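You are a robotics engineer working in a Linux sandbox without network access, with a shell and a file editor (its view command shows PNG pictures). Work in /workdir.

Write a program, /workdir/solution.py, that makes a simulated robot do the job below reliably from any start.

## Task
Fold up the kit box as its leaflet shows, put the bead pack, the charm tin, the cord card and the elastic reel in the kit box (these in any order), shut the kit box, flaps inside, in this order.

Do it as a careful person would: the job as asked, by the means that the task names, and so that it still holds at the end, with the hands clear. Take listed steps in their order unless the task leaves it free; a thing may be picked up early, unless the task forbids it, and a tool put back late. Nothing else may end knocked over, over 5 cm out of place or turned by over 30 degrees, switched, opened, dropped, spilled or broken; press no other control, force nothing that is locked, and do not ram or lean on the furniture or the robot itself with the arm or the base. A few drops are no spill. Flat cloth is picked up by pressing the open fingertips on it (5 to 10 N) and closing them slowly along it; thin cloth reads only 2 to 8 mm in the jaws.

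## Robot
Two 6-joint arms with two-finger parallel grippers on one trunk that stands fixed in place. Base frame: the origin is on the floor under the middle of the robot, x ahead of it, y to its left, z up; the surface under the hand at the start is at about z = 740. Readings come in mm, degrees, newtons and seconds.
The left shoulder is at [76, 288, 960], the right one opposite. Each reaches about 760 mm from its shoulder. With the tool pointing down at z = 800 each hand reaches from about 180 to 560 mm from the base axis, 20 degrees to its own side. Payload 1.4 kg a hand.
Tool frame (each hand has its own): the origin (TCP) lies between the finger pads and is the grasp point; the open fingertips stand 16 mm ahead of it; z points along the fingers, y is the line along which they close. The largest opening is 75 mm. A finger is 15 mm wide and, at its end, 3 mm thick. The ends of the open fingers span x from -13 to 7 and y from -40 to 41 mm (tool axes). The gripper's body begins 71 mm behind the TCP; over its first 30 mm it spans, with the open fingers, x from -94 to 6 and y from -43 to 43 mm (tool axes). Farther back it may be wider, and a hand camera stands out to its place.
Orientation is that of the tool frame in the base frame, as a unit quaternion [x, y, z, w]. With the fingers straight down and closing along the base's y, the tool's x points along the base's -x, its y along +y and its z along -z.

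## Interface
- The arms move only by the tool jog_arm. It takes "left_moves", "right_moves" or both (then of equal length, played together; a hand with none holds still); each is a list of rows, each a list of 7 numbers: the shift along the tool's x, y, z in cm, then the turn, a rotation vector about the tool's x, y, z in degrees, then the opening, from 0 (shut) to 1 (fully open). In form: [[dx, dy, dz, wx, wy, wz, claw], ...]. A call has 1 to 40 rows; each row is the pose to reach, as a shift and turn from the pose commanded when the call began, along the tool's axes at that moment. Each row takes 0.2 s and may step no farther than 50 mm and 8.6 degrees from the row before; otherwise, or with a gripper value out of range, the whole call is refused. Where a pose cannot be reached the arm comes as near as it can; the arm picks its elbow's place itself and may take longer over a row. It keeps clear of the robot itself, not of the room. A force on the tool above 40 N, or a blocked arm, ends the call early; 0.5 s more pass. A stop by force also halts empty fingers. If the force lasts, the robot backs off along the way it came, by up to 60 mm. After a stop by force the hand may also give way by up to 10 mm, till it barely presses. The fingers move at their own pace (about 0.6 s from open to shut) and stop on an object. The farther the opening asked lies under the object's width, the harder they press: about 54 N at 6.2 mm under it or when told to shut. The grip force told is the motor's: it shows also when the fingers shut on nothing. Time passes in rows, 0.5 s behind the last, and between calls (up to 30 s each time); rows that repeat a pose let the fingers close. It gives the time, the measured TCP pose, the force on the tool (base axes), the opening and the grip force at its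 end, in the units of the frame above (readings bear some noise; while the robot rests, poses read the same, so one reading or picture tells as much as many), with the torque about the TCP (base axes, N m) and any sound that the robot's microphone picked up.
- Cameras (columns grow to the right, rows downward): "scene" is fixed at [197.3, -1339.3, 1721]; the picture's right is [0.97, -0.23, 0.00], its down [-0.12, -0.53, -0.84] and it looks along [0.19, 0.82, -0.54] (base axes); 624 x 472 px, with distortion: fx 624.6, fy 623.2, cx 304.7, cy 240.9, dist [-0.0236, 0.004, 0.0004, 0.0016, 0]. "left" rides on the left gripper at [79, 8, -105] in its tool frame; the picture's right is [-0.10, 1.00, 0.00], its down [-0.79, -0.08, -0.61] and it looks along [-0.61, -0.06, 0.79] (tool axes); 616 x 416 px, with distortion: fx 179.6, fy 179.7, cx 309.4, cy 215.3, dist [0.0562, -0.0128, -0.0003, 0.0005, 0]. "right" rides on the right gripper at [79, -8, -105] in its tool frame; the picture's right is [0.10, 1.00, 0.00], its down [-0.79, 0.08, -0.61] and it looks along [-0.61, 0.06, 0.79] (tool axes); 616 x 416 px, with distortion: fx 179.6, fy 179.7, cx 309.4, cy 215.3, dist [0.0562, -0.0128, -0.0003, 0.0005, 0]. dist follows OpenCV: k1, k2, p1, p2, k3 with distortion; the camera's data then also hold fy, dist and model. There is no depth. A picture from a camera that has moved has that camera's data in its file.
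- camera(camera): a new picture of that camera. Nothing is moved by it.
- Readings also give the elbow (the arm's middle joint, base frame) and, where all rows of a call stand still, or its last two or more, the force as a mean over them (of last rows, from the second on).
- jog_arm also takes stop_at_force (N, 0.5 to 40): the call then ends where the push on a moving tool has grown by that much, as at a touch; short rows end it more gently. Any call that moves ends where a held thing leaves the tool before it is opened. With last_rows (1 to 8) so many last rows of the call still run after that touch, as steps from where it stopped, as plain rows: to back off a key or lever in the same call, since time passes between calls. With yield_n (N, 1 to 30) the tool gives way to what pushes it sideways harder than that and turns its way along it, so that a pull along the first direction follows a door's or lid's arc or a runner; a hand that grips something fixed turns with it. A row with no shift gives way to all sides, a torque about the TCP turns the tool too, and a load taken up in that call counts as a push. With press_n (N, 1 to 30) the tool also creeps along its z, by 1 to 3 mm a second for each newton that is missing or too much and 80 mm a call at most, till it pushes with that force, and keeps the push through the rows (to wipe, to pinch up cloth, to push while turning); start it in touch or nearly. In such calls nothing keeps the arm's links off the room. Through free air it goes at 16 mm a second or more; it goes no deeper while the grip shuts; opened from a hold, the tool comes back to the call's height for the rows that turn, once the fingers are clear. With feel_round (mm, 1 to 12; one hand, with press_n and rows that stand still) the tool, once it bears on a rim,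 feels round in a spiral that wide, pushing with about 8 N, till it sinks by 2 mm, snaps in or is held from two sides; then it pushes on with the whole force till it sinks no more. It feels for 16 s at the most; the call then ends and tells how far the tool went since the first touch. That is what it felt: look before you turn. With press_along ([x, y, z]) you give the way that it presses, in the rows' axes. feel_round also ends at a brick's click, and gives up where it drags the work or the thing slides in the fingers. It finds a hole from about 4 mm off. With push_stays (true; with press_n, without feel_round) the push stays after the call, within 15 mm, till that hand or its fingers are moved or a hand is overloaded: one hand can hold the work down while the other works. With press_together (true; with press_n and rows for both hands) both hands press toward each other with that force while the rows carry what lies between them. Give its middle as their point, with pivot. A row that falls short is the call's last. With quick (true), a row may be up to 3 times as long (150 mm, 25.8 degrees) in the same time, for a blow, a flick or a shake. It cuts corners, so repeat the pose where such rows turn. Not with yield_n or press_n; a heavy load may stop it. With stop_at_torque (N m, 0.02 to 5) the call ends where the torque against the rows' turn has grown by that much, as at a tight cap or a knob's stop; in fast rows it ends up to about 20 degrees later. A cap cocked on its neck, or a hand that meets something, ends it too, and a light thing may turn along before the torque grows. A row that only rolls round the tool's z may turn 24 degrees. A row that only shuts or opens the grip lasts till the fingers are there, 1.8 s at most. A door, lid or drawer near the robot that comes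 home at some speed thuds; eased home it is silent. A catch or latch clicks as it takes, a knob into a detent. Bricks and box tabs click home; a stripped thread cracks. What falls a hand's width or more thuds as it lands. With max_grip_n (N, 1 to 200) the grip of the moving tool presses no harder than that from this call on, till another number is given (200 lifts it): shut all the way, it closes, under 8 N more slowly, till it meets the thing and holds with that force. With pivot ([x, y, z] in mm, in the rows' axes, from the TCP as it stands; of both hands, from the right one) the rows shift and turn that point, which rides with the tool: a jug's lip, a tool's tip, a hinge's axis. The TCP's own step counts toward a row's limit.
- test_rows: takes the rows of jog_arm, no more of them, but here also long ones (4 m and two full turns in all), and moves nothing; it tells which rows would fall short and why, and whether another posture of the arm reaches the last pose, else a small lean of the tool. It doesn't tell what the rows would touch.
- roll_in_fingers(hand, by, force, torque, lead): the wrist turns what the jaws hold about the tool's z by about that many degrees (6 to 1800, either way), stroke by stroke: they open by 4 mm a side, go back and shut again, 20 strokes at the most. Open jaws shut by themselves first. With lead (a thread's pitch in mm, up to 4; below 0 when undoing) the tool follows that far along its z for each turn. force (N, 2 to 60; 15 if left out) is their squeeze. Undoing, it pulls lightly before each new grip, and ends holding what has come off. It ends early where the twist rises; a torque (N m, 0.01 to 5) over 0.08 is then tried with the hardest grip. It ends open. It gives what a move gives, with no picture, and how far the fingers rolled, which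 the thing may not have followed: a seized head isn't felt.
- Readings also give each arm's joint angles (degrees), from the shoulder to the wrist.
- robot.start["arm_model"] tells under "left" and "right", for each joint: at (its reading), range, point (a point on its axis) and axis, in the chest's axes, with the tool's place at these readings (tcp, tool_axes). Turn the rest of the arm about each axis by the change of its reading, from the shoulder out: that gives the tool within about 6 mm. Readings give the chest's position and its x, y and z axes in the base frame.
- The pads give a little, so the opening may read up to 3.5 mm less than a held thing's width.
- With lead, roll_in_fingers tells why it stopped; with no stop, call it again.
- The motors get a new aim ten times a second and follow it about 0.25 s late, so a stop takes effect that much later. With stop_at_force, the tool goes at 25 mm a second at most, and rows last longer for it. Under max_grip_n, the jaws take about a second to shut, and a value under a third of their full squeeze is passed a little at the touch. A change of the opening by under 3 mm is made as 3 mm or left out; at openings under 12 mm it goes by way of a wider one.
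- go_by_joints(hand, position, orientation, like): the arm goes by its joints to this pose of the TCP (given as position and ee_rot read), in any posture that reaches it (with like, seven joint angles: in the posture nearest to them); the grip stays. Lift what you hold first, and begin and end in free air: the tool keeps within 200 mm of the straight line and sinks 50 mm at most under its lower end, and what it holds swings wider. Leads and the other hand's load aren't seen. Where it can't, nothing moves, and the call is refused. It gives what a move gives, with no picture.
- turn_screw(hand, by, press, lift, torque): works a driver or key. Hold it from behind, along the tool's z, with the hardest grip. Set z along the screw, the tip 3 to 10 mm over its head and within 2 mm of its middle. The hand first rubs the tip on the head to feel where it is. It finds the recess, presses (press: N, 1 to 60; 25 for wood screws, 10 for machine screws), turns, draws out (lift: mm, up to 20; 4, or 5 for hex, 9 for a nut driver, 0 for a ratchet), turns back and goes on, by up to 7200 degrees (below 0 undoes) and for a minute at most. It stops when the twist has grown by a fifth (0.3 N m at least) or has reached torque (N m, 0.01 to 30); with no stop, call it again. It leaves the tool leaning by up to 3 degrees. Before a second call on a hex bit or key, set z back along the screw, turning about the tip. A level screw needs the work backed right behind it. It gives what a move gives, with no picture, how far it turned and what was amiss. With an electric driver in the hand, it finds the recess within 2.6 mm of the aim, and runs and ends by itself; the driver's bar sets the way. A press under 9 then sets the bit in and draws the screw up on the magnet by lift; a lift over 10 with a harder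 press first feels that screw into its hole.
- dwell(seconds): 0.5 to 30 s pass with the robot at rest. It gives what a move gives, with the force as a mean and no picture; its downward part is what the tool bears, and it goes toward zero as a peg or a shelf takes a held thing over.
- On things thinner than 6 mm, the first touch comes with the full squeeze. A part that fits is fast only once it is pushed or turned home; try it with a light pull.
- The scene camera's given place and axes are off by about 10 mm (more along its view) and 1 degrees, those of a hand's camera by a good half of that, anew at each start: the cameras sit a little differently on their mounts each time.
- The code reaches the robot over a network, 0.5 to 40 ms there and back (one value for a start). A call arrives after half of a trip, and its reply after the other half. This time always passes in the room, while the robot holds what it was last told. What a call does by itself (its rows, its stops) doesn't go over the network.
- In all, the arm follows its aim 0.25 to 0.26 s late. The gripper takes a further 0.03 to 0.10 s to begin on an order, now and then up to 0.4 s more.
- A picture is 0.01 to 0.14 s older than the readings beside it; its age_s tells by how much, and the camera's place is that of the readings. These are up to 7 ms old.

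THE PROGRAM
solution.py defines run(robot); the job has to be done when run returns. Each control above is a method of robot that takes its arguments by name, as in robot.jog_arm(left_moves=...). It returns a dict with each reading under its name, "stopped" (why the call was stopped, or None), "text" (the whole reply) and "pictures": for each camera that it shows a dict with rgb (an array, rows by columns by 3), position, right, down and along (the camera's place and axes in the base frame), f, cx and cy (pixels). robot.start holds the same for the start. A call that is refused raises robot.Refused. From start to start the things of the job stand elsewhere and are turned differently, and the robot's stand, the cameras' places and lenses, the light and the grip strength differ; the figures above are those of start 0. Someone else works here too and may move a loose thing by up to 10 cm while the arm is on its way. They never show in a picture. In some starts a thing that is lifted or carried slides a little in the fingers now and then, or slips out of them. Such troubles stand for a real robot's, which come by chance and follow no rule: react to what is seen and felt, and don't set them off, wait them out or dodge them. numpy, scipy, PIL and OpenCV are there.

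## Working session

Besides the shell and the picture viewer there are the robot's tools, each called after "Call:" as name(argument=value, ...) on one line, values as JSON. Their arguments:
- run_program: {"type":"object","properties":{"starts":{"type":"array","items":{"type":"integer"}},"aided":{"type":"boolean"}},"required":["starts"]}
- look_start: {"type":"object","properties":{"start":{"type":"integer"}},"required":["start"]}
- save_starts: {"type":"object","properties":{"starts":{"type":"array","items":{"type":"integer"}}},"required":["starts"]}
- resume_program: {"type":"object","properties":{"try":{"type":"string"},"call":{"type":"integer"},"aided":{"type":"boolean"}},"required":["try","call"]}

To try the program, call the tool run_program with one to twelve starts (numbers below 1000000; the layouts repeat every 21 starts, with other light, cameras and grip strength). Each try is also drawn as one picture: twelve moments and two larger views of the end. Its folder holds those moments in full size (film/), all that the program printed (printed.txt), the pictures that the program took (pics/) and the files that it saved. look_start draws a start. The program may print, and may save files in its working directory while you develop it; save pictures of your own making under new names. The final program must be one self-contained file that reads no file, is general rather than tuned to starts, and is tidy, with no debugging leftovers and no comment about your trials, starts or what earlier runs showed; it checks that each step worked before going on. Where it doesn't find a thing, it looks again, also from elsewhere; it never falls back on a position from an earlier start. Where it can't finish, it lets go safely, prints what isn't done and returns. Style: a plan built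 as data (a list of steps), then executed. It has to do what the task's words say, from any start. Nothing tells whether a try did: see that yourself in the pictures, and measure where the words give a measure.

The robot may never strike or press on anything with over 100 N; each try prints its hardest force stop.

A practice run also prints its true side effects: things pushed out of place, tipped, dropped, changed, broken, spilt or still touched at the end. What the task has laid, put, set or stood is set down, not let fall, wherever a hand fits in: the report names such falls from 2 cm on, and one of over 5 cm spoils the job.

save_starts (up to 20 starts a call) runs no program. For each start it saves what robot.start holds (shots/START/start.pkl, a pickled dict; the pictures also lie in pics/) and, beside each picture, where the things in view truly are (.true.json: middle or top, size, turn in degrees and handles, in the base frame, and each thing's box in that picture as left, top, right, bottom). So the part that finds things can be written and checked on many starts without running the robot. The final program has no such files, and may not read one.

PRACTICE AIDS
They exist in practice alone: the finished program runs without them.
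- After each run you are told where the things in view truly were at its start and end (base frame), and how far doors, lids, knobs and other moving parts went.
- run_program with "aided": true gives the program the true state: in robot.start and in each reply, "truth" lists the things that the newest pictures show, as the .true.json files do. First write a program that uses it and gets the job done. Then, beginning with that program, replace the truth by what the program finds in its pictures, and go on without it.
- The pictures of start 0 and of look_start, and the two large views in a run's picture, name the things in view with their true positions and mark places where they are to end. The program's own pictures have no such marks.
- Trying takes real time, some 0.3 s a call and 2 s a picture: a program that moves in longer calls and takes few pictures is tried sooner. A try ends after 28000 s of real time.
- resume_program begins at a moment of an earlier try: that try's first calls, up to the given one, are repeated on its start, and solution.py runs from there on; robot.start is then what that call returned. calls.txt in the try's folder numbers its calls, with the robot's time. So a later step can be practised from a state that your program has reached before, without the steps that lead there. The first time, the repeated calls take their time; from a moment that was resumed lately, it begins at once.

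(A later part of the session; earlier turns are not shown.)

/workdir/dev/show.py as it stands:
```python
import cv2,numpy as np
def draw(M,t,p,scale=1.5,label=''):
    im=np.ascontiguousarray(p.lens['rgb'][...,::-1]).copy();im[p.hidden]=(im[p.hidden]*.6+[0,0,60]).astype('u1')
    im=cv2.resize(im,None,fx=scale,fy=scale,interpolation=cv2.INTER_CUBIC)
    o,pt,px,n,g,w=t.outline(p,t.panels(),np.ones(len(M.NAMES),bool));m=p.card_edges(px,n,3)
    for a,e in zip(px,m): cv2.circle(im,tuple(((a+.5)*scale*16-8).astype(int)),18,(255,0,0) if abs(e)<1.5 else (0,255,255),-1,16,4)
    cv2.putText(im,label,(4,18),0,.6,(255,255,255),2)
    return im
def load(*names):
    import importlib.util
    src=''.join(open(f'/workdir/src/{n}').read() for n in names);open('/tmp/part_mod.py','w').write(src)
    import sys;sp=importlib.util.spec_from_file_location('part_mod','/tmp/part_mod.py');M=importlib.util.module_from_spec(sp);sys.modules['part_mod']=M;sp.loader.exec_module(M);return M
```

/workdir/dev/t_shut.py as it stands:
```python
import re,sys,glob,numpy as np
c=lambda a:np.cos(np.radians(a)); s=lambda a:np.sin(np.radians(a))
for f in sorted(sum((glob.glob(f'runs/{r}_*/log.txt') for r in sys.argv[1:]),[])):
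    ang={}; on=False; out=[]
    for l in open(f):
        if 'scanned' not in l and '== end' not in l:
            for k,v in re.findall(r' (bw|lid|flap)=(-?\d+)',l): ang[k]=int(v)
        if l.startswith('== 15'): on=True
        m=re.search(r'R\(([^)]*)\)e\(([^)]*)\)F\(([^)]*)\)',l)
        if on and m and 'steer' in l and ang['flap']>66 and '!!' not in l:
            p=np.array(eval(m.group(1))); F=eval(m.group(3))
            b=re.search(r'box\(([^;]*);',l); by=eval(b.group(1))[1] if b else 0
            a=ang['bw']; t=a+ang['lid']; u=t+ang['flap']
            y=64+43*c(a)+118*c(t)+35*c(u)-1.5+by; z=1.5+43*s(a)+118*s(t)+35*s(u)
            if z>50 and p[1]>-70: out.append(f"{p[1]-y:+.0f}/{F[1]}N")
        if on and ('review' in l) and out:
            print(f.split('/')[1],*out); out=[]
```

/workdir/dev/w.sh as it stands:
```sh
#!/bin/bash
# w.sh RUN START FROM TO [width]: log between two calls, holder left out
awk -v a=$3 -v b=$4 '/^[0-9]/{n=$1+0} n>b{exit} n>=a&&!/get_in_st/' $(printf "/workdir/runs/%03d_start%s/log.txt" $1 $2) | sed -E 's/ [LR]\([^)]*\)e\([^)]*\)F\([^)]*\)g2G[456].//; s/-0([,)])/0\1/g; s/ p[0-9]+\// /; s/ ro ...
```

```bash
cd /workdir && grep -c "leant" runs/081*/log.txt | grep -v ":0"; grep -h "spot .* None" runs/079*/log.txt runs/081*/log.txt | cut -c1-40 | sort | uniq -c; grep -h "CLOSE" runs/081*/log.txt | cut -c1-150 | head; grep -h '!!' runs/081*/log.txt | sed 's/.*!!//; s/row [0-9]*/row/' | cut -c1-90 | sort | uniq -c | sort -rn | head; bash dev/w.sh 81 163 70 135 170
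```

```text
      1    spot charm tin None true 466,-190,-86
      2    spot charm tin None true 469,-191,-85
      1    spot elastic reel None true 515,-139,
     12  heard: click, click
      4  stopped in row (right hand): the held thing left the tool; the commanded pose is now the 
      3  stopped in row (left hand): the held thing left the tool; the commanded pose is now the m
70 stroke/grip L(-90,-4,2)e(7,-4,-1)F(3,0,-21)g59G3
71 stroke/grip L(-84,-2,9)e(7,-2,-1)F(3,0,-21)g50 LS=79
72 stroke/grip L(-76,-2,13)e(5,-2,0)F(3,0,-21)g39 LS=104
73 stroke L(-73,-1,9)e(-5,-1,3)F(3,0,-21)g17G6 lfe=-8 LS=140 lbe=-8
74 stroke/wait L(-73,-2,9)e(-5,-2,2)F(3,0,-21)g17G6 lfe=-14 lbe=-14
75 stroke L(-78,-3,11)e(-9,-3,4)F(0,0,-8)g16G2 lfe=-5 LS=137 lbe=-6
76 stroke L(-103,-3,24)e(-8,-3,4)F(0,0,-4)g75 lfe=-1 LS=84 lbe=-1
77 p1765 L(-106,-3,88)e(1,-3,0)g75
   look@79 ok n2 fit81,84 place(378,209,-85) off(0,0,0;0.1)
   scanned LS=81(84)
== 1 fold up the right side @79 112s real 413s
   slide 378,209,-85 -> 363,269,-115 of 363,269,-115 [('left', 270, 10, 10)]
80 approach/rise L(-109,-4,100)e(-1,-1,1)g75
81 approach/travel L(-95,10,100)e(1,0,1)g48 R(505,-75,199)e(0,-2,-1)
   look@82 ok n1 fit100,102 place(378,209,-85) off(0,0,0;-0.0)
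83 carry/pinch L(-99,9,18)e(1,-1,-1)g48
84 pinch/grip L(-97,9,18)e(-1,-1,-1)g2G56 LS=90
85 make_read/carry L(-139,46,20)e(0,-1,-1)g2G56 box(-57,-9,0;-30;t0)
86 make_read/carry L(-95,10,19)e(1,0,0)g2G56 box(3,2,0;0;t0)
87 make_read/carry L(-95,10,19)e(1,0,0)g24 LS=84 box(3,2,0;0;t0)
88 make_read/rise L(-94,6,100)e(2,-3,1)g24 box(3,2,0;0;t0)
   look@89 ok n1 fit119,127 place(364,271,-115) off(6,3,0;0.2)
   team@89 [('l', ['right side', 0, 7, -1])] margin 9
90 approach/travel L(109,0,100)e(1,0,1)g75 R(525,228,199)e(1,-2,-1)
   look@91 ok n1 fit121,122 place(362,268,-115) off(-4,1,0;0.2)
92 stroke L(108,-1,10)e(1,-1,1)g75
93 stroke L(108,-6,3)e(1,-6,3)F(0,0,-2)g75
94 stroke L(110,-4,2)e(3,-4,1)F(0,0,-21)g75
95 stroke/grip L(108,-6,2)e(3,-6,0)F(-3,0,-21)g68G13 box(3,-1,-1;0;t0)
96 stroke/grip L(108,-6,2)e(3,-6,0)F(-3,0,-21)g68G13 box(3,-1,-1;0;t0)
97 stroke/grip L(99,-6,9)e(-4,-6,-1)F(-3,0,-21)g60
98 stroke/grip L(93,-6,15)e(-5,-6,-3)F(-3,0,-21)g56
99 stroke L(95,-6,17)e(1,-6,1)F(0,0,-8)g57
100 stroke L(105,-6,23)e(2,-6,3)F(0,0,-4)g74
101 p1765 L(107,-3,89)e(0,-3,1)g74
   look@103 ok n2 fit49,53 place(362,270,-115) off(0,0,0;0.2)
   scanned RS=3(0)
104 stroke L(107,-2,9)e(-2,-2,-1)g74
105 stroke L(109,-6,3)e(-1,-6,2)F(0,0,-2)g74
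106 stroke L(111,-4,3)e(2,-4,1)F(0,0,-21)g74
107 stroke/grip L(109,-6,2)e(3,-6,0)F(-3,0,-21)g68G8
108 stroke/grip L(109,-6,2)e(3,-6,0)F(-3,0,-21)g68G8
109 stroke/grip L(97,-5,8)e(-7,-5,-2)F(-3,0,-21)g55
110 stroke/grip L(94,-5,14)e(-6,-5,-3)F(-3,0,-21)g54 box(-3,0,-1;-1;t0)
111 stroke L(95,-5,17)e(-1,-5,1)F(0,0,-8)g55 box(-3,0,-1;-1;t0)
112 stroke L(106,-5,22)e(0,-5,2)F(0,0,-4)g75 box(-3,0,-1;-1;t0)
113 p1765 L(107,-2,89)e(0,-2,1)g75
   look@115 ok n2 fit47,53 place(363,272,-115) off(0,0,0;-0.9)
   scanned RS=3(0)
   FAILED it stands at 3 degrees
116 let_go L(110,-2,91)e(0,0,2)g75 R(523,232,198)e(0,-1,0)
117 let_go/rise L(109,-4,99)e(-1,-2,0)g75
   look@121 ok n2 fit47,53 place(362,272,-115) off(-1,1,0;-0.1)
   scanned RS=0(0)
   team@121 [('l', ['right side', -25, 7, -1])] margin 8
122 approach/travel L(107,24,98)e(0,-1,-1)g75 R(522,234,198)e(0,-1,-1)
   look@123 ok n1 fit121,121 place(363,273,-115) off(1,0,0;-0.1)
124 stroke L(107,23,9)e(0,-2,-1)g75
125 stroke L(107,21,3)e(0,-4,2)F(0,0,-2)g75
126 stroke L(110,22,2)e(3,-3,1)F(0,0,-21)g75
127 stroke/grip L(109,22,2)e(4,-3,1)F(-3,0,-21)g68G12
128 stroke/grip L(109,22,2)e(4,-3,1)F(-3,0,-21)g68G12
129 stroke/grip L(102,22,10)e(-1,-3,-1)F(-3,0,-21)g66G8 RS=20 box(-3,0,-1;-0;t0)
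130 stroke/grip L(98,21,16)e(0,-4,-1)F(-3,0,-21)g59G8 RS=42 box(-3,0,-1;-0;t0)
131 stroke L(98,20,18)e(2,-5,1)F(0,0,-8)g57 RS=16 box(-4,-1,-1;-0;t0)
132 stroke L(108,20,23)e(5,-5,3)F(0,0,-4)g75 box(-4,-1,-1;-0;t0)
133 p1765 L(107,24,88)e(0,-1,0)g75 box(-4,-1,0;-0;t0)
   look@135 ok n2 fit47,52 place(365,275,-116) off(-1,-2,0;0.3)
   scanned RS=12(16)
```

```bash
cd /workdir && grep -n -B3 -A6 "BAD" runs/081_start165/log.txt | cut -c1-170; grep -n -B3 -A6 "BAD" runs/081_start167/log.txt | cut -c1-170; grep -B8 -A14 "FAILED" runs/081_start165/log.txt | cut -c1-150; grep -l "None true" runs/079*/log.txt
```

```text
2-6 view/travel L(469,190,849)e(-1,0,-1)g75 R(437,-41,857)e(-3,-1,-3)g75
3-9 view/travel L(400,201,860)e(0,1,-0)g75 R(430,-120,850)e(0,0,0)g75
4-12 view/travel L(429,170,859)e(-1,0,-1)g75 R(399,-131,878)e(-1,-1,-2)g75
5:   look@14 BAD n10 fit39,88 place(450,100,0) 
6-   look@14 ok n10 fit77,78 place(397,83,-76) 
7-   spot bead pack 566,-254,73 true 568,-255,73
8-   spot cord card 429,-211,69 true 430,-212,73
9-   spot charm tin 499,-234,0 true 502,-234,73
10-   spot elastic reel 358,-187,0 true 359,-189,73
11-== 0 fold up the left side @14 14s real 47s
196-190 p1808 L(-37,-9,1)e(-2,-9,-0)F(0,0,-10) R(93,20,28)e(4,3,0)F(1,0,0) RS=77 rbe=166 box(1,-8,-1;-5;t0)
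197-191 p1809 L(-37,-9,1)e(-2,-9,-0)F(0,0,-10) R(59,69,24)e(-1,1,1) rbe=87 box(1,-8,-1;-5;t0)
198-192 review/rise L(-37,-8,101)e(0,1,1) R(60,68,97)e(1,-1,-3) box(-1,-9,0;-5;t0)
199:   look@194 BAD n2 fit33,88 place(353,179,-72) 
200-   look@194 ok n2 fit75,92 place(344,177,-78) off(1,0,0;0.7)
201-195 view/rise R(53,82,100)e(0,-1,0)
202-196 view/travel L(-45,46,159)e(-1,-1,-1)g74 R(343,-60,159)e(0,-1,-1)g75
203-   look@198 ok n2 fit109,147 place(345,176,-77) off(-1,-1,0;-0.1)
204-199 look/travel L(-37,-4,105)e(0,0,1) R(50,81,105)e(-2,-2,1)
205-   scanned RS=74(77) rbe=82(86)
== 13 put the charm tin in the box @391 598s real 2113s
   team@391 [('r', [180, 21])] margin 11
392 take/rise R(38,-33,104)e(2,1,4)g71
393 take/travel L(-164,231,196)e(1,0,1)g40 R(87,-263,103)e(-2,0,-1)g75
394 p2138/take R(90,-264,96)e(1,-1,2)g75
   spot charm tin 503,-235,0 true 509,-232,73
396 take/go_down R(92,-265,50)e(-1,-2,-1)g75 MOVED m tin(-35,21)
   spot charm tin 468,-214,0 true 473,-212,73
   FAILED it has been moved
398 let_go L(-164,231,198)e(1,0,2)g75 R(91,-267,49)e(-1,-2,-1)g75
399 let_go/rise R(89,-269,193)e(-2,-2,-1)g75
400 let_go/get_in_st
401 let_go/get_in_st
402 review/rise R(87,-270,194)e(-1,-2,1)g75
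   look@404 ok n2 fit105,126 place(461,43,-12) off(1,-1,0;0.2)
405 view/travel L(-119,166,241)e(0,0,-1)g75 R(-54,-229,241)e(-1,0,-1)g75
   spot charm tin 466,-208,0 true 472,-211,73
   team@407 [('r', [180, 21])] margin 11
408 take/travel L(-164,228,196)e(0,-1,1)g75 R(52,-247,103)e(-1,-1,-1)g75
409 p2138/take R(52,-248,93)e(-1,-2,-2)g75
   spot charm tin 468,-212,0 true 472,-211,73
411 take/go_down R(55,-250,51)e(-1,-1,-1)g75
   spot charm tin 468,-212,0 true 472,-211,73
runs/079_start136/log.txt
```

```bash
cd /workdir && python3 dev/t_shut.py 081 2>&1 | cut -c1-200 | head -70
```

```text
081_start148 +1/3N -0/4N -0/4N -1/4N +0/4N
081_start150 -2/4N -3/5N -2/5N -2/5N
081_start151 +1/3N -1/4N -1/4N +0/4N
081_start152 -3/2N -2/3N -2/4N -2/4N -3/4N -4/4N
081_start153 +3/3N +4/4N +2/4N +1/4N
081_start159 +5/3N +2/4N +1/4N +2/5N -0/5N -0/4N
081_start160 -1/3N -1/4N -1/4N -1/4N -1/4N -3/4N
081_start163 +3/3N +1/4N +2/4N +2/4N -1/4N
081_start164 +1/2N +0/2N +1/3N +1/3N +2/3N +1/4N
081_start165 +0/3N +2/4N +2/4N +1/4N -1/4N -1/4N
081_start166 +3/3N +1/4N +2/4N +2/4N +1/4N
081_start167 -0/3N -1/4N -1/4N +0/4N +1/4N
```

```bash
cd /workdir && cat dev/t_pk.py; sed -n 1,40p dev/ds.py; cat dev/t_arm.py | head -30; cat dev/b.py; df -h /workdir | tail -1
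```

```text
from t_look import *
ims=[]
for r,s,call in eval(sys.argv[1]):
    c=[c for c in looks(r,s) if c['call']==call][0]
    t=state(r,s,c['snap']).tracker
    print(s,{k:(round(t.angles[k]),c['true'].get(k)) for k in M.CREASES if abs(t.angles[k]-c['true'].get(k,0))>3})
    t.expect_place(c['place'],4,2)
    p=picture(t,c['files'][-1]);t.move_on(p);P,met,ex=t.fit(p,np.ones(len(M.NAMES),bool),t.x.copy(),(20,12,7,4,3,3))
    ims.append(draw(M,t,p,1.25,f'{s} {call} {met:.0f}/{ex:.0f}'))
while len(ims)%2: ims.append(0*ims[0])
cv2.imwrite('v/pk.png',np.vstack([np.hstack(ims[i:i+2]) for i in range(0,len(ims),2)]))
"scan cases from run logs: tracker, pictures, ranges' names, true angles"
import sys,re,os,json,pickle,glob;sys.path.insert(0,'dev')
from t_arm import *
SH={"LS":"left side","RS":"right side","lfe":"left front ear","rfe":"right front ear","lbe":"left back ear","rbe":"right back ear","fw":"front wall","wt":"wall top","iw":"inner wall","bw":"back wall","lid":"lid","flap":"flap","lw":"left wing","rw":"right wing"}
def picmap(d):
    calls=[int(l.split()[0]) for l in open(d+'/calls.txt') if l.split()[-1]=='camera']
    files=sorted([f for f in glob.glob(d+'/pics/*.png') if not os.path.basename(f).startswith('000')],key=lambda f:int(os.path.basename(f).split('_')[0]))
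    return dict(zip(calls,files)) if len(calls)==len(files) else dict(zip(calls[::-1],files[::-1]))
def picture(t,f,gap=0):
    hand=f.split('_')[-1][:-4];lens=json.load(open(f[:-4]+'.json'));lens['rgb']=cv2.imread(f)[...,::-1].copy()
    for k in ('position','right','down','along'): lens[k]=np.array(lens[k],float)
    return M.Picture(hand,lens,M.joints_for(hand,M.read_camera(lens)@M.inverse(t.mounts[hand])),gap)
def cases(r,s):
    d=f'runs/{r:03d}_start{s}';P=picmap(d);S=pickle.load(open(d+'/state.pkl','rb'));true={};out=[];look=None
    for l in open(d+'/log.txt'):
        if l[0].isdigit():
            true.update({SH[n]:float(v) for n,v in re.findall(r' (\w+)=(-?\d+)',l) if n in SH})
        m=re.match(r'   look@(\d+) ok n(\d+) .*place\(([-\d,]+)\)',l)
        if m: look=int(m[1]),int(m[2]),list(map(float,m[3].split(',')))
        if l.startswith('   scanned') and look:
            got={SH[n]:(float(a),float(b)) for n,a,b in re.findall(r'(\w+)=(-?\d+)\((-?\d+)\)',l)}
            true.update({n:b for n,(a,b) in got.items() if b>-90})
            c=min(S,key=lambda c:abs(c-look[0]+0.5));b=max([k for k in S if k<look[0]] or [c])
            out.append(dict(r=r,s=s,call=look[0],files=[P[k] for k in range(look[0]-look[1]+1,look[0]+1)],place=look[2],got=got,true=dict(true),snap=c,before=b))
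    return out
def setup(c):
    j=state(c['r'],c['s'],c['snap']);t=j.tracker;t.expect_angles({n:c['true'].get(n,0) for n in M.CREASES},2.0)
    pics=[picture(t,f) for f in c['files']];t.expect_place(c['place'],4,2)
    for p in pics: t.move_on(p);t.update(p,list(c['got']))
    return t,pics
if __name__=='__main__':
    C=[c for r in (69,72) for d in sorted(glob.glob(f'runs/{r:03d}_start*')) if os.path.exists(d+'/state.pkl') for c in cases(r,int(d.split('start')[1]))]
    pickle.dump(C,open('dev/cases.pkl','wb'));print(len(C))
    for i,c in enumerate(C):
        if any(abs(a-b)>9 and b>-90 for a,b in c['got'].values()): print(i,c['r'],c['s'],c['call'],{n:v for n,v in c['got'].items()})
import sys;sys.path.insert(0,'dev')
from show import *
import os,pickle
M=load(*sorted(os.listdir('src')));np.set_printoptions(precision=0,suppress=True,linewidth=200)
def state(r,s,c):
    S=pickle.loads(pickle.load(open(f'runs/{r:03d}_start{s}/state.pkl','rb'))[c])
    j=M.Job.__new__(M.Job);j.tracker=M.Tracker.__new__(M.Tracker);j.tracker.__dict__=S['tracker'];j.table=M.Table.__new__(M.Table);j.table.__dict__=S['table'];j.planner=M.Planner(j.tracker,j.table);return j
if __name__=='__main__':
    j=state(69,3,207);F=M.on_table(j.tracker.place)
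    L=F@M.pressing((-35,0),180,32,10,1,45);R=F@M.shift(z=78)@M.on_front_ear('right',10,10,-5)
    for h,T in (('left',L),('right',R)):
        q=j.tracker.joints(h,T);c=M.arm_chain(h,q)[2];print(h,q,c[1:5],M.apply(T,M.BALLS[h][9,:3]))
    print(M.hands_apart(L,R))
    for s,c,a in ((5,104,(0,32,32,-1)),(7,106,(0,32,32,-1))):
        j=state(69,s,c);F=M.on_table(j.tracker.place);T=F@M.pressing((35,0),*a);q=j.tracker.joints('right',T);print(q,M.give('right',q,-10*M.Z),M.strain('right',q,-12*M.Z))
"b.py [stop=N] [tries=N] [from=RUN:START:CALL] [patch=file]: build solution.py with the dev wrapper"
import sys,glob,pickle
o=dict(a.split('=') for a in sys.argv[1:])
src=''.join(open(f).read() for f in sorted(glob.glob('/workdir/src/*.py')))
if 'patch' in o: src+='\n\n'+open('/workdir/dev/'+o['patch']).read()
st=None
if 'from' in o:
    r,s,c=map(int,o['from'].split(':'));S=pickle.load(open(f'/workdir/runs/{r:03d}_start{s}/state.pkl','rb'));st=S[c]
src+=open('/workdir/dev/wrap.py').read()+f"STOP={o.get('stop',99)}\nSTATE={st!r}\n"+(f"ATTEMPTS={o['tries']}\n" if 'tries' in o else '')
open('/workdir/solution.py','w').write(src)
/dev/vda        252G  4.8G   77G   6% /
```

```bash
cd /workdir && cat src/c_vision.py
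```

```text
# ---------------------------------------------------------------- pictures

MAT_TINT = np.array([-0.33, -0.17])     # how magenta and how warm the mat is


def read_tool(reply, hand):
    return pose(Rotation.from_quat(reply[f"{hand}_ee_rot"]).as_matrix(), reply[f"{hand}_position"])


def read_camera(data):
    axes = np.column_stack([data["right"], data["down"], data["along"]])
    return pose(Rotation.from_matrix(axes).as_matrix(), data["position"])


def disc(size):
    return cv2.getStructuringElement(cv2.MORPH_ELLIPSE, (size, size))


def opened(mask, size):
    return cv2.morphologyEx(mask.astype("u1"), cv2.MORPH_OPEN, disc(size)) > 0


def grown(mask, size):
    return cv2.dilate(mask.astype("u1"), disc(size)) > 0


def tint(rgb):
    """How magenta rather than green, and how warm rather than blue the pixels are."""
    red, green, blue = np.log(cv2.GaussianBlur(rgb, (0, 0), 0.8) + 4.0).transpose(2, 0, 1)
    return red + blue - 2 * green, red - blue


def balanced(rgb):
    """A picture as it would be in white light, to judge by the mat; sun and shade are evened out."""
    magenta, warm = tint(rgb)
    mat = ((magenta < -0.22) & (abs(warm + 0.15) < 0.35) & (rgb[..., 1] > 60)).astype("f4")
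    if mat.mean() < 0.02:
        return rgb
    magenta, overall = (np.median(layer[mat > 0]) for layer in (magenta, warm))
    near, warm = (cv2.blur(cv2.blur(layer, (61, 61)), (61, 61)) for layer in (mat, mat * warm))
    more_magenta, warmer = MAT_TINT[0] - magenta, MAT_TINT[1] - (warm + 0.02 * overall) / (near + 0.02)
    return rgb * np.exp(np.dstack([more_magenta + warmer, 0 * warmer, more_magenta - warmer]) / 2).astype("f4")


class Picture:
    """A hand camera's picture, sorted by colour."""

    def __init__(self, hand, lens, q, gap):
        self.hand, self.lens, self.q, self.gap = hand, lens, q, gap
        raw = cv2.GaussianBlur(np.asarray(lens["rgb"], "f4"), (0, 0), 0.6)
        self.rgb = rgb = balanced(raw)
        self.magenta = rgb[..., 0] + rgb[..., 2] - 2 * rgb[..., 1]
        magenta, warm = tint(rgb)
        self.red, self.blue = red, blue = (magenta + warm) / 2, (magenta - warm) / 2
        dark = rgb.max(-1) < 0.33 * np.percentile(rgb[..., 1], 80)
        bleached = (raw[..., 0] > 238) & (tint(raw)[0] > np.interp(raw[..., 1], [200, 245], [0.08, -0.015]))
        self.pink = (red > 0.1) & (magenta > 0.15) & (blue > -0.07) & (warm > -0.08) & ~dark | bleached
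        self.mat = (magenta < -0.19) & (abs(warm + 0.15) < 0.3) & ~dark
        self.grey = ~self.pink & ~self.mat & (warm < 0.16) | dark
        core = opened(self.grey, 11)
        self.hidden = grown(core | opened(self.grey, 5) & grown(core, 25), 5)
        self.glare = rgb.min(-1) > 205

    def contrast(self):
        """From 0 on plain surfaces to 1 at sharp edges and on the corrugation of cut card."""
        level = np.log(cv2.GaussianBlur(self.rgb, (0, 0), 0.5) + 10).mean(-1)
        detail = level - cv2.GaussianBlur(level, (0, 0), 1.5)
        return np.minimum(np.sqrt(cv2.GaussianBlur(detail ** 2, (0, 0), 1.2)) / 0.08, 1.0)

    def project(self, camera, points):
        """Pixels of points seen from a camera pose; NaN outside the lens's field."""
        local = (points - camera[:3, 3]) @ camera[:3, :3]
        depth = np.where(local[..., 2] > 5, local[..., 2], np.nan)
        x, y = local[..., 0] / depth, local[..., 1] / depth
        r2 = x * x + y * y
        k1, k2, p1, p2, k3 = self.lens["dist"]
        scale = np.where(r2 < 4.2, 1 + r2 * (k1 + r2 * (k2 + r2 * k3)), np.nan)
        u = x * scale + 2 * p1 * x * y + p2 * (r2 + 2 * x * x)
        v = y * scale + p1 * (r2 + 2 * y * y) + 2 * p2 * x * y
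        return np.stack([self.lens["f"] * u + self.lens["cx"], self.lens["fy"] * v + self.lens["cy"]], -1)

    def slopes(self, camera, points):
        """Pixels of points, and how they change per mm along x, y and z."""
        pixels = self.project(camera, points)
        return pixels, 10 * (self.project(camera, points[:, None] + 0.1 * np.eye(3)) - pixels[:, None])

    @staticmethod
    def sample(layer, pixels, outside=0.0, order=0):
        where = np.nan_to_num(pixels, nan=-9.0)
        return ndimage.map_coordinates(layer, [where[..., 1], where[..., 0]], order=order, cval=outside)

    def card_edges(self, pixels, normals, radius):
        """How far along each normal the pink card ends, within a radius; NaN where it does not."""
        offsets = np.arange(-radius - 3, radius + 3.01, 0.5)
        line = pixels[:, None] + normals[:, None] * offsets[:, None]
        level = self.sample(self.magenta, line, np.nan, order=1)
        pink, hidden = self.sample(self.pink, line), self.sample(self.hidden, line, 1)
        drop = np.nan_to_num(level[:, 5:-7] - level[:, 7:-5])
        inside, beyond = level[:, 2:-10], np.minimum(level[:, 8:-4], level[:, 10:-2])
        valid = pink[:, 1:-11] & ~hidden[:, 6:-6] & ~hidden[:, 10:-2] & (beyond < 0.5 * inside)
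        valid &= (drop >= np.roll(drop, 1, 1)) & (drop >= np.roll(drop, -1, 1)) & (drop > 5)
        valid[:, [0, -1]] = False
        offsets = offsets[6:-6]
        best = np.where(valid, np.minimum(drop, 14) * np.exp(-(offsets / radius) ** 2), 0).argmax(1)
        row, best = np.arange(len(best)), np.clip(best, 1, len(offsets) - 2)
        before, peak, after = (drop[row, best + k] for k in (-1, 0, 1))
        fine = np.clip(0.5 * (before - after) / (before - 2 * peak + after - 1e-6), -1, 1)
        return np.where(valid[row, best], offsets[best] + 0.5 * fine, np.nan)

    def fingertip(self, near, way):
        """The pixel of a dark fingertip that points along `way`, on a lighter ground, or None."""
        frame = np.array([[-way[1], way[0]], way])
        offsets = grid(np.arange(-26, 26, 0.5), np.arange(-30, 26, 0.5)).reshape(104, 112, 2)
        patch = self.sample(self.rgb[..., :2].max(-1), near + offsets @ frame, order=1)
        dark, light = np.percentile(patch[30:74, :16], 20), np.percentile(patch[:, -30:], 15)
        parts = ndimage.label(patch < (dark + light) / 2)[0]
        roots = parts[30:74, 4][parts[30:74, 4] > 0]
        if light < 1.4 * dark or not len(roots):
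            return None
        finger = offsets[parts == np.bincount(roots).argmax()]
        end = finger[:, 1].max()
        point = finger[finger[:, 1] > end - 2]
        if end > 22 or np.ptp(point[:, 0]) > 7:
            return None
        return near + np.array([point[:, 0].mean(), end]) @ frame


# ---------------------------------------------------------------- where things are

class Tracker:
    """A Kalman filter over the arms' errors, the box's place and its creases' angles.

    An arm truly stands at its readings plus fixed joint offsets plus offsets that
    drift with its posture, on a shifted shoulder; its camera sits off its mount.
    """
    OFFSET = {"left": slice(0, 6), "right": slice(21, 27)}
    DRIFT = {"left": slice(6, 12), "right": slice(27, 33)}
    BASE = {"left": slice(12, 15), "right": slice(33, 36)}
    MOUNT = {"left": slice(15, 21), "right": slice(36, 42)}
    PLACE, TILT, ANGLES = slice(42, 45), slice(45, 48), slice(48, 48 + len(CREASES))
    DRIFT_SPREAD = np.array([0.12, 0.15, 0.2, 0.3, 0.3, 0.3])

    def __init__(self, start):
        self.mounts = {h: inverse(read_tool(start, h)) @ read_camera(start["pictures"][h]) for h in HANDS}
        self.posture = {h: joints_for(h, read_tool(start, h)) for h in HANDS}
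        arm = [1.5, 1.5, 2, 3, 2, 2, *self.DRIFT_SPREAD, 12, 12, 6, 7, 7, 7, 1.2, 1.2, 1.2]
        self.x = np.zeros(self.ANGLES.stop)
        self.P = np.diag(np.square(2 * arm + [300, 300, 90] + [0.05] * 3 + [0.3] * len(CREASES)))

    @property
    def place(self):
        return self.x[self.PLACE].copy()

    @property
    def angles(self):
        return dict(zip(CREASES, self.x[self.ANGLES]))

    def forget(self, part, value, spread):
        index = np.arange(len(self.x))[part]
        self.x[index], self.P[index], self.P[:, index] = value, 0.0, 0.0
        self.P[index, index] = np.square(spread)

    def expect_place(self, place, mm=6.0, degrees=3.0):
        self.forget(self.PLACE, place, [mm, mm, degrees])

    def expect_angles(self, angles, spread=4.0):
        for name, angle in angles.items():
            self.forget(self.ANGLES.start + CREASES.index(name), angle, spread)

    def tool(self, hand, q):
        """The tool's true pose at these joint readings."""
        x = self.x
        return shift(*x[self.BASE[hand]]) @ tool_at(hand, q + x[self.OFFSET[hand]] + x[self.DRIFT[hand]])

    def joints(self, hand, T):
        """The joint readings at which the tool truly has these poses."""
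        x = self.x
        return joints_for(hand, shift(*-x[self.BASE[hand]]) @ T) - x[self.OFFSET[hand]] - x[self.DRIFT[hand]]

    def mount(self, hand):
        offset, angles = np.split(self.x[self.MOUNT[hand]], 2)
        return self.mounts[hand] @ pose(turn(unit(angles), norm(angles)), offset)

    def camera(self, picture):
        return self.tool(picture.hand, picture.q) @ self.mount(picture.hand)

    def own_gripper(self, picture):
        """The pixels that the gripper under the camera covers."""
        half = picture.gap / 2
        finger = [(x, half + y, z) for x, y, z in ((8, -2, 18), (8, 5, 18), (-8, -2, 18), (-8, 5, 18),
                                                   (8, -2, -71), (8, 26, -71), (-94, -2, -71), (-94, 26, -71))]
        mask = np.zeros(picture.mat.shape, "u1")
        for corners in (finger, np.array(finger) * (1, -1, 1), grid((-96, 12), (-46, 46), (-62, -101))):
            pixels = picture.project(self.mount(picture.hand), np.array(corners, float))
            cv2.fillConvexPoly(mask, cv2.convexHull(pixels[np.isfinite(pixels[:, 0])].astype("i4")), 1)
        return mask > 0

    def box(self):
        lift, nod, roll = self.x[self.TILT]
        return on_table(self.place) @ pose(turn(X, nod) @ turn(Y, roll), lift * Z)

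    def panels(self, angles=None):
        return self.box() @ np.array(list(fold({**self.angles, **(angles or {})}).values()))

    def outline(self, picture, places, chosen):
        """The rim points of chosen panels at which the picture should show the pink ending."""
        camera = self.camera(picture)
        eye, keep = camera[:3, 3], chosen[RIM_OWNER]
        owners, cut = RIM_OWNER[keep], RIM_CUT[keep]
        points = carried(places, owners, RIM_POINT[keep])
        outward = np.einsum("nij,nj->ni", places[owners, :3, :3], RIM_NORMAL[keep])
        facing = places[owners, :3, 2]
        facing = facing * np.sign(((eye - points) * facing).sum(1))[:, None]
        points = points + HALF_CARD * facing
        pixels, slopes = picture.slopes(camera, points)
        along = np.einsum("ni,nij->nj", np.cross(outward, facing), slopes)
        normals = unit(along[:, ::-1] * (1, -1))
        gradient = np.einsum("nij,nj->ni", slopes, normals)
        sense = np.sign((gradient * outward).sum(1))[:, None]
        normals, gradient = normals * sense, gradient * sense
        aside = 2.5 * gradient / np.square(gradient).sum(1)[:, None]
        rays = np.nan_to_num(points - eye + np.array([0 * aside, -aside, aside, 5 * outward]))
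        at, inner, outer, beside = first_card(places, eye, rays.reshape(-1, 3)).reshape(4, -1)
        stripe = cut & (-2 * HALF_CARD * (gradient * facing).sum(1) > 1.3)
        slit = abs(beside - 1) < 0.03
        seen = (at > 0.985) & np.isfinite(inner) & (np.isinf(outer) | stripe) & ~slit
        seen &= ((gradient * outward).sum(1) > 0.2) & ~picture.sample(picture.hidden, pixels, 1)
        weights = np.minimum(norm(along), 1.0)
        return [a[seen] for a in (owners, points, pixels, normals, gradient, weights)]

    def sensitivity(self, picture, points, gradient, owners=None):
        """How each measurement along a gradient changes with each state."""
        hand, x = picture.hand, self.x
        J = np.zeros((len(points), len(x)))

        def turning(centres, axes):
            return np.radians(np.cross(points, gradient) @ axes.T - gradient @ np.cross(axes, centres).T)

        camera = self.camera(picture)
        J[:, self.MOUNT[hand]] = -np.hstack([gradient @ camera[:3, :3], turning(camera[:3, 3], camera[:3, :3].T)])
        if owners is not None:
            *_, centres, axes = arm_chain(hand, picture.q + x[self.OFFSET[hand]] + x[self.DRIFT[hand]])
            J[:, self.OFFSET[hand]] = J[:, self.DRIFT[hand]] = -turning(centres + x[self.BASE[hand]], axes)
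            J[:, self.BASE[hand]] = -gradient
            box, places = self.box(), self.panels()[1:]
            nod, roll, yaw = turning(box[:3, 3], box[:3, :3].T).T
            J[:, self.PLACE] = np.column_stack([gradient[:, :2], yaw])
            J[:, self.TILT] = np.column_stack([gradient[:, 2], nod, roll])
            hinges = np.array([apply(T, PANELS[name].hinge) for name, T in zip(CREASES, places)])
            axes = np.array([T[:3, :3] @ PANELS[name].axis for name, T in zip(CREASES, places)])
            J[:, self.ANGLES] = turning(hinges, axes) * MOVED_BY[owners]
        return J

    def correct(self, prior, J, misses, weights):
        """One Gauss-Newton step from the present state; gives the covariance after it."""
        known = np.linalg.inv(self.P)
        P = np.linalg.inv(known + J.T @ (J * weights[:, None]))
        self.x = self.x + P @ (J.T @ (weights * misses) + known @ (prior - self.x))
        return P

    def use_fingertips(self, picture):
        """Correct the camera's mount by where the open fingers' points show."""
        hand = picture.hand
        local = APEX + np.outer([-1, 1], Y) * (picture.gap / 2 + 1.7)
        tool = self.tool(hand, picture.q)
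        points = apply(tool, local)
        pixels, slopes = picture.slopes(self.camera(picture), points)
        found = [picture.fingertip(at, unit(tool[:3, 2] @ slope)) for at, slope in zip(pixels, slopes)]
        if any(pixel is None for pixel in found):
            return False
        J = self.sensitivity(picture, np.repeat(points, 2, 0), slopes.transpose(0, 2, 1).reshape(4, 3))
        misses = (np.array(found) - pixels).ravel()
        if misses @ np.linalg.solve(J @ self.P @ J.T + np.eye(4), misses) > 20:
            return False
        self.P = self.correct(self.x, J, misses, np.full(4, 1.0))
        return True

    def move_on(self, picture, load=0.0):
        """Let the drifting offsets fade with the change of posture, and loosen under a load."""
        hand = picture.hand
        keep = np.exp(-norm(picture.q - self.posture[hand]) / 60 - 0.02)
        self.posture[hand], part = picture.q, self.DRIFT[hand]
        self.x[part] *= keep
        self.P[part] *= keep
        self.P[:, part] *= keep
        self.P[part, part] += np.diag(self.DRIFT_SPREAD ** 2 * (1 - keep ** 2 + (load / 4) ** 2))

    def fit(self, picture, chosen, prior, radii):
        """Fit the chosen panels' outline; gives the covariance, and how much of the outline was met."""
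        P, met, expected = self.P, 0.0, 0.0
        for radius in radii:
            owners, points, pixels, normals, gradient, weights = self.outline(picture, self.panels(), chosen)
            misses = picture.card_edges(pixels, normals, radius)
            found = np.isfinite(misses)
            shaded = picture.sample(picture.grey, pixels - 2.5 * normals)
            shaded &= ~picture.sample(picture.pink, pixels + 2.5 * normals)
            met = weights[abs(misses) < np.maximum(1.5, 1.8 * norm(gradient))].sum()
            expected = weights[found | ~shaded].sum()
            if found.sum() < 12:
                break
            J = self.sensitivity(picture, points[found], gradient[found], owners[found])
            begin, left = self.x, misses[found]
            for scale in np.array([0.6, 0.3, 0.15]) * radius:
                scale = max(scale, 0.7)
                trust = weights[found] / (1 + (left / scale) ** 2) ** 2 / (2.0 * scale) ** 2
                self.x = begin
                P = self.correct(prior, J, misses[found], trust)
                left = misses[found] - J @ (self.x - begin)
        return P, met, expected

    def in_sight(self, picture, places, chosen):
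        """The pixels that the chosen panels cover, points along their cut edges, and each one's share of an edge."""
        camera, keep = self.camera(picture), chosen[RIM_OWNER]
        eye, owners, tangents = camera[:3, 3], RIM_OWNER[keep], np.cross(RIM_NORMAL[keep], Z)
        points, ahead = (carried(places, owners, RIM_POINT[keep] + step) for step in (0, tangents))
        pixels = picture.project(camera, points)
        shares = np.minimum(norm(picture.project(camera, ahead) - pixels), 1.0)
        shown, covered = np.isfinite(shares), np.zeros(picture.mat.shape, "u1")
        for owner in np.unique(owners[shown]):
            cv2.fillConvexPoly(covered, cv2.convexHull(pixels[shown & (owners == owner)].round().astype("i4")), 1)
        shown &= RIM_CUT[keep] & (first_card(places, eye, points - eye) > 0.96)
        return covered > 0, pixels[shown], shares[shown]

    def agreement(self, picture, creases, trials):
        """How well the picture bears out each trial of angles for some creases, as the log of a likelihood.

        What counts is pink where panels would be and sharp contrast along their edges, unless the rest explains it.
        """
        chosen, rest = hung_on(creases), self.panels()
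        rest[chosen] = shift(z=-TABLE)
        covered, pixels, _ = self.in_sight(picture, rest, ~chosen)
        faces = (1.0 * picture.pink - picture.mat) * ~grown(covered, 7) / 128
        edges, scores = (0.75 * picture.contrast() - 0.45) * ~opened(picture.hidden & ~picture.glare, 15), []
        for pixel in pixels.round().astype(int).tolist():
            cv2.circle(edges, pixel, 4, 0.0, -1)
        for trial in trials:
            covered, pixels, shares = self.in_sight(picture, self.panels(dict(zip(creases, trial))), chosen)
            scores.append(faces[covered].sum() + shares @ picture.sample(edges, pixels, order=1))
        return np.array(scores)

    def overlap(self, picture, places):
        """How well the box covers the picture's pink at each of these places."""
        panels = np.array(list(fold(self.angles).values()))
        inside = carried(panels, FACE_OWNER, FACE_POINT)[::6]
        around = carried(panels, RIM_OWNER, RIM_POINT + 10 * RIM_NORMAL)[RIM_CUT][::4]
        eye = apply(inverse(self.box()), self.camera(picture)[:3, 3])
        around = around[np.isinf(first_card(panels, eye, around - eye))]
        votes = np.where(picture.pink, 1.0, np.where(picture.hidden, 0.0, -1.0)).astype("f4")
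        votes, scores = cv2.GaussianBlur(votes, (0, 0), 2), []
        points = np.vstack([inside, around])
        weights = np.r_[np.ones(len(inside)), np.full(len(around), -0.6)]
        for some in np.array_split(places, len(places) // 2000 + 1):
            frames = on_table(some)
            world = points @ frames[:, :3, :3].transpose(0, 2, 1) + frames[:, None, :3, 3]
            scores.append(picture.sample(votes, picture.project(self.camera(picture), world)) @ weights)
        return np.concatenate(scores)

    def candidates(self, pictures, mm, degrees):
        """Places round the believed one at which the box could lie, the likeliest first."""
        def scored(centre, span, step, arc, notch):
            across = np.arange(-span, span + 1, step)
            places = centre + grid(across, across, np.arange(-arc, arc + 1, notch))
            return places[np.argsort(-sum(self.overlap(picture, places) for picture in pictures))]

        places = scored(self.place, mm, 16, degrees, 8)
        for _ in range(4):
            if len(places):
                yield scored(places[0], 16, 4, 8, 2)[0]
                places = places[(abs(wrap(places[:, 2] - places[0, 2])) > 30) | (norm(places - places[0]) > 60)]

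    def update(self, picture, unknown=(), begin=None):
        """Take in a picture, leaving out what hangs on creases of unknown angle; False if it does not fit."""
        chosen, prior = ~hung_on(unknown), self.x.copy()
        if begin is not None:
            self.x[self.PLACE] = begin
        P, met, expected = self.fit(picture, chosen, prior, (20, 12, 7, 4, 3, 3))
        self.last_fit = met, expected
        if met < max(20, 0.55 * expected):
            self.x = prior
            return False
        self.P = P
        return True
```

```bash
cd /workdir && cat src/a_geometry.py src/b_card.py
```

```text
"""Fold up the kit box, put the four goods into it and shut it.

Lengths are in mm, angles in degrees and forces in N.  The box frame has its
origin on the table under the middle of the box's floor, x toward its right
side, y toward its lid and z up.  The job is the list PLAN at the end.
"""
import itertools
from dataclasses import dataclass, field
from functools import partial

import cv2
import numpy as np
from scipy import ndimage, optimize, sparse
from scipy.spatial import cKDTree
from scipy.spatial.transform import Rotation

HANDS = ("left", "right")
OTHER = {"left": "right", "right": "left"}
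SIGN = {"left": -1.0, "right": 1.0}
TABLE = 740.0
X, Y, Z = np.eye(3)


class Failed(Exception):
    """A step did not have its effect."""


# ---------------------------------------------------------------- geometry

def cos(angle):
    return np.cos(np.radians(angle))


def sin(angle):
    return np.sin(np.radians(angle))


def bearing(x, y):
    return np.degrees(np.arctan2(y, x))


def wrap(angle):
    return (angle + 180.0) % 360.0 - 180.0


def norm(v):
    return np.linalg.norm(v, axis=-1)


def unit(v):
    v = np.asarray(v, float)
    return v / np.maximum(norm(v), 1e-9)[..., None]


def turn(axis, angle):
    """The rotation by an angle about a unit axis."""
    (x, y, z), angle = axis, np.asarray(angle)[..., None, None]
    skew = np.array([[0, -z, y], [z, 0, -x], [-y, x, 0]], float)
    return np.eye(3) + sin(angle) * skew + (1 - cos(angle)) * (skew @ skew)


def rotation_vector(R):
    return np.degrees(Rotation.from_matrix(R).as_rotvec())


def pose(R=np.eye(3), p=(0, 0, 0)):
    T = np.eye(4)
    T[:3, :3], T[:3, 3] = R, p
    return T


def shift(x=0.0, y=0.0, z=0.0):
    return pose(p=(x, y, z))


def inverse(T):
    return pose(T[:3, :3].T, -T[:3, :3].T @ T[:3, 3])


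def apply(T, points):
    return np.asarray(points, float) @ T[:3, :3].T + T[:3, 3]


def about(point, axis, angle):
    """The turn about an axis through a point."""
    R = turn(axis, angle)
    return pose(R, point - R @ point)


def blend(A, B, share):
    step = rotation_vector(A[:3, :3].T @ B[:3, :3])
    return pose(A[:3, :3] @ turn(unit(step), share * norm(step)),
                A[:3, 3] + share * (B[:3, 3] - A[:3, 3]))


def steps_between(A, B, mm, degrees):
    """How many steps of at most that size lead from one pose to another."""
    D = inverse(A) @ B
    return max(1, int(np.ceil(max(norm(D[:3, 3]) / mm, norm(rotation_vector(D[:3, :3])) / degrees))))


def on_table(places):
    """The frames at places (x, y, yaw) on the table."""
    places = np.asarray(places, float)
    T = np.zeros(places.shape[:-1] + (4, 4))
    T[..., 0, 0] = T[..., 1, 1] = cos(places[..., 2])
    T[..., 1, 0] = sin(places[..., 2])
    T[..., 0, 1] = -T[..., 1, 0]
    T[..., :2, 3] = places[..., :2]
    T[..., 2, 2:] = 1.0, TABLE
    T[..., 3, 3] = 1.0
    return T


def grid(*ranges):
    return np.stack(np.meshgrid(*ranges, indexing="ij"), -1).reshape(-1, len(ranges)).astype(float)


# ---------------------------------------------------------------- the arms

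SHOULDER = {"left": np.array([60.0, 300.0, 960.0]), "right": np.array([60.0, -300.0, 960.0])}
SHOULDER_LINK, UPPER_ARM, FOREARM, FOREARM_BEND, WRIST_LINK = 20.0, 264.0, 252.2, 13.76, 74.0
WRIST_TO_TCP = np.array([44.0, 0.0, 166.3])
LIMITS = np.array([[-148, 173], [-88, 118], [2, 175], [-88, 88], [2, 178], [-118, 118]], float)
APEX = np.array([6.5, 0.0, 15.5])       # the point of the shut fingers, in the tool frame
OPENING = 75.0


def arm_chain(hand, q):
    """The tool's axes and origin, and a point on each joint's axis with that axis."""
    s, q = SIGN[hand], np.moveaxis(q, -1, 0)
    swing = turn(Z, s * q[0])
    shoulder = SHOULDER[hand] + SHOULDER_LINK * swing[..., 0]
    elbow = shoulder + UPPER_ARM * (swing @ turn(Y, q[1]))[..., 2]
    knuckle = elbow + FOREARM * (swing @ turn(Y, q[1] + q[2] - FOREARM_BEND))[..., 2]
    pitched = swing @ turn(Y, q[1] + q[2] + q[3])
    wrist = knuckle + WRIST_LINK * pitched[..., 2]
    R = pitched @ turn(X, s * (q[4] - 90)) @ turn(Z, s * q[5])
    points = np.stack([shoulder - SHOULDER_LINK * swing[..., 0], shoulder, elbow, knuckle, wrist, wrist], -2)
    axes = np.stack([s * swing[..., 2], *[swing[..., 1]] * 3, s * pitched[..., 0], s * R[..., 2]], -2)
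    return R, wrist + R @ WRIST_TO_TCP, points, axes


def tool_at(hand, q):
    return pose(*arm_chain(hand, q)[:2])


def joints_for(hand, T):
    """The joint angles for tool poses; out of reach, the elbow's comes out overstretched."""
    s, R = SIGN[hand], T[..., :3, :3]
    w = T[..., :3, 3] - R @ WRIST_TO_TCP - SHOULDER[hand]
    heading = bearing(w[..., 0], w[..., 1])
    c, n = cos(heading)[..., None], sin(heading)[..., None]
    ahead, aside = c * R[..., 0, :] + n * R[..., 1, :], c * R[..., 1, :] - n * R[..., 0, :]
    yaw = -np.degrees(np.arcsin(np.clip(aside[..., 2], -1, 1)))
    pitch = bearing(R[..., 2, 2], ahead[..., 2]) % 360
    roll = bearing(aside[..., 1], aside[..., 0])
    out = np.hypot(w[..., 0], w[..., 1]) - SHOULDER_LINK - WRIST_LINK * sin(pitch)
    up = w[..., 2] - WRIST_LINK * cos(pitch)
    span = np.hypot(out, up)
    cosine = (span ** 2 - UPPER_ARM ** 2 - FOREARM ** 2) / (2 * UPPER_ARM * FOREARM)
    bend = np.degrees(np.arccos(np.clip(cosine, -1, 1)))
    lift = bearing(up, out) - bearing(UPPER_ARM + FOREARM * cos(bend), FOREARM * sin(bend))
    elbow = bend + FOREARM_BEND - np.maximum(span - UPPER_ARM - FOREARM, 0)
    return np.stack([s * heading, lift, elbow, pitch - lift - elbow, 90 + s * yaw, s * roll], -1)


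def joint_slack(q):
    """How far the joints stay from their limits and the elbow from being straight."""
    slack = np.minimum(q - LIMITS[:, 0], LIMITS[:, 1] - q).min(-1)
    return np.minimum(slack, 0.6 * (q[..., 2] - FOREARM_BEND - 18))


def hand_balls(hand):
    """Spheres (x, y, z, radius) in the tool frame that cover a gripper and its camera."""
    body = [(x, y, -86, 22) for x in (-76, -44, -12) for y in (-25, 25)]
    neck = [(-44, 0, z, 33) for z in (-120, -145)] + [(-44, 0, -166, 40)]
    camera = [(80, -8 * SIGN[hand], -116, 24), (45, 0, -125, 10), (15, 0, -125, 10)]
    fingers = [(-20, 0, -50, 22), (-50, 0, -58, 20), (-8, 0, -18, 14)]
    return np.array(body + neck + camera + fingers, float)


BALLS = {hand: hand_balls(hand) for hand in HANDS}


def hands_apart(left, right):
    """The gap between the two hands at these tool poses."""
    a, b = apply(left, BALLS["left"][:, :3]), apply(right, BALLS["right"][:, :3])
    return (norm(a[:, None] - b) - BALLS["left"][:, 3, None] - BALLS["right"][:, 3]).min()


BULK = np.array([84, 50, 56, 56, 70, 42, 62, 24], "f4")     # the room that is kept round the points of `links`


def links(hand, q):
    """The elbow, points along the forearm, the wrist and its motor, the gripper and its camera."""
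    R, origin, centres, axes = arm_chain(hand, q)
    forearm = np.linspace((1, 0), (0, 1), 4) @ centres[..., 2:4, :]
    wrist = centres[..., 4:5, :] - [[0], [70 * SIGN[hand]]] * axes[..., 4:5, :]
    gripper = origin[..., None, :] + np.array([(-44, 0, -100), (80, 0, -116)]) @ R.swapaxes(-1, -2)
    return np.concatenate([forearm, wrist, gripper], -2).astype("f4")


def arms_apart(one, other):
    """The gap between two arms' links, but for that between their hands."""
    apart = norm(one[..., None, :] - other[..., None, :, :]) - BULK[:, None] - BULK
    apart[..., -2:, -2:] = np.inf
    return apart.min((-1, -2))


def attitude(toward, lean, pitch=0.0, side=1):
    """A downward tool whose jaws close along the bearing `toward` and which leans that way.

    The camera sits to the left of that bearing (side 1) or to its right (-1),
    and the hand also pitches toward the camera.
    """
    upright = np.column_stack([side * Y, side * X, -Z])
    return turn(Z, toward) @ turn(Y, lean) @ upright @ turn(Y, -pitch)


def facing(camera, pitch=0.0):
    """A downward tool with its camera toward a bearing."""
    return attitude(camera - 90, 0.0, pitch)


def reach(point, R, across=0.0):
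    """The tool pose that brings the fingers' point, or one beside it along the jaws, to a point."""
    return pose(R, np.asarray(point, float) - R @ (APEX + across * Y))


def tip_of(T):
    return apply(T, APEX)


# ---------------------------------------------------------------- the box's card

HALF_CARD = 1.5


@dataclass
class Panel:
    """A convex piece of the flat blank; it folds up about a crease through `hinge`."""
    parent: str
    hinge: tuple
    outward: tuple
    corners: np.ndarray

    def __post_init__(self):
        self.hinge = np.array([*self.hinge, HALF_CARD], float)
        self.outward = np.array([*self.outward, 0], float)
        self.axis = np.cross(self.outward, Z)
        self.corners = np.array(self.corners, float)
        self.width = ((self.corners - self.hinge[:2]) @ self.outward[:2]).max()
        edges = np.roll(self.corners, -1, 0) - self.corners
        self.normals = unit(edges[:, ::-1] * (1, -1))
        self.bounds = (self.normals * self.corners).sum(1)

    def covers(self, points):
        return (points[..., :2] @ self.normals.T <= self.bounds).all(-1)


def make_panels():
    def both(half):
        return half + [(-x, y) for x, y in half[::-1]]

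    panels = {
        "floor": Panel(None, (0, 0), (0, 1), both([(96.5, -64), (96.5, 64)])),
        "front wall": Panel("floor", (0, -64), (0, -1), both([(96.5, -107), (96.5, -64)])),
        "wall top": Panel("front wall", (0, -107), (0, -1), both([(93.5, -114), (93.5, -107)])),
        "inner wall": Panel("wall top", (0, -114), (0, -1), both([(90.9, -154.8), (93.5, -114)])),
        "back wall": Panel("floor", (0, 64), (0, 1), both([(96, 64), (96, 107)])),
        "lid": Panel("back wall", (0, 107), (0, 1), both([(92, 107), (92, 225)])),
        "flap": Panel("lid", (0, 225), (0, 1), both([(86.9, 225), (74.5, 260)])),
    }
    side = [(96.5, -61), (139.6, -61), (139.6, 61), (96.5, 61)]
    front_ear = [(99, -116.3), (127.8, -116.3), (137.8, -96.2), (137.8, -61), (99, -61)]
    back_ear = [(99, 61), (137.4, 61), (137.4, 93.7), (127, 113.8), (99, 113.8)]
    wing = [(92, 114), (99.2, 116.6), (113.4, 129.9), (126.1, 152.9), (126.1, 206.2), (92, 218.7)]
    for hand, s in SIGN.items():
        for name, parent, (x, y), outward, corners in (
                ("side", "floor", (96.5, 0), (s, 0), side),
                ("front ear", f"{hand} side", (118, -61), (0, -1), front_ear),
                ("back ear", f"{hand} side", (118, 61), (0, 1), back_ear),
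                ("wing", "lid", (92, 180), (s, 0), wing)):
            mirrored = (np.array(corners) * (s, 1))[::int(s)]
            panels[f"{hand} {name}"] = Panel(parent, (s * x, y), outward, mirrored)
    return panels


PANELS = make_panels()
NAMES = list(PANELS)
CREASES = NAMES[1:]


def lineage(name):
    """A panel and those that it hangs on."""
    return [name] + lineage(PANELS[name].parent) if name else []


MOVED_BY = np.array([[crease in lineage(name) for crease in CREASES] for name in NAMES])


def hung_on(creases):
    """Which panels move with any of these creases."""
    return MOVED_BY[:, [CREASES.index(name) for name in creases]].any(1)


def fold(angles):
    """Each panel's place in the box frame, as a motion from where it lies in the flat blank."""
    places = {"floor": np.eye(4)}
    for name in CREASES:
        panel = PANELS[name]
        places[name] = places[panel.parent] @ about(panel.hinge, panel.axis, angles.get(name, 0.0))
    return places


def rim_samples(spacing=4.0):
    """Points round the panels: their panel, place, outward normal and whether the card is cut there."""
    owners, points, normals = [], [], []
    for index, panel in enumerate(PANELS.values()):
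        for a, b, normal in zip(panel.corners, np.roll(panel.corners, -1, 0), panel.normals):
            for along in np.arange(3.0, norm(b - a) - 2.5, spacing):
                point = a + along * unit(b - a)
                if not (point[1] < -150 and 32 < abs(point[0]) < 74):       # the tabs
                    owners.append(index)
                    points.append([*point, HALF_CARD])
                    normals.append([*normal, 0.0])
    owners, points, normals = np.array(owners), np.array(points), np.array(normals)
    creased = np.any([panel.covers(points + 0.5 * normals) for panel in PANELS.values()], axis=0)
    return owners, points + HALF_CARD * normals * creased[:, None], normals, ~creased


def face_samples(spacing=12.0):
    """Points within the panels, with their panel."""
    points = grid(np.arange(-132, 133, spacing), np.arange(-150, 256, spacing), [HALF_CARD])
    owners = np.full(len(points), -1)
    for index, panel in enumerate(PANELS.values()):
        owners[(points[:, :2] @ panel.normals.T <= panel.bounds - 3).all(1)] = index
    return owners[owners >= 0], points[owners >= 0]


RIM_OWNER, RIM_POINT, RIM_NORMAL, RIM_CUT = rim_samples()
FACE_OWNER, FACE_POINT = face_samples()


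def carried(places, owners, points):
    """Points of the flat blank, moved with their panels."""
    return np.einsum("nij,nj->ni", places[owners, :3, :3], points) + places[owners, :3, 3]


def first_card(places, eye, rays):
    """How many times its length each ray from the eye goes till it meets the card."""
    nearest = np.full(len(rays), np.inf)
    for panel, place in zip(PANELS.values(), places):
        start, way = apply(inverse(place), eye), rays @ place[:3, :3]
        face = HALF_CARD + np.sign(start[2] - HALF_CARD) * HALF_CARD
        far = (face - start[2]) / np.where(abs(way[:, 2]) < 1e-9, 1e-9, way[:, 2])
        hit = (far > 0) & (far < nearest) & panel.covers(start + far[:, None] * way)
        nearest[hit] = far[hit]
    return nearest
```

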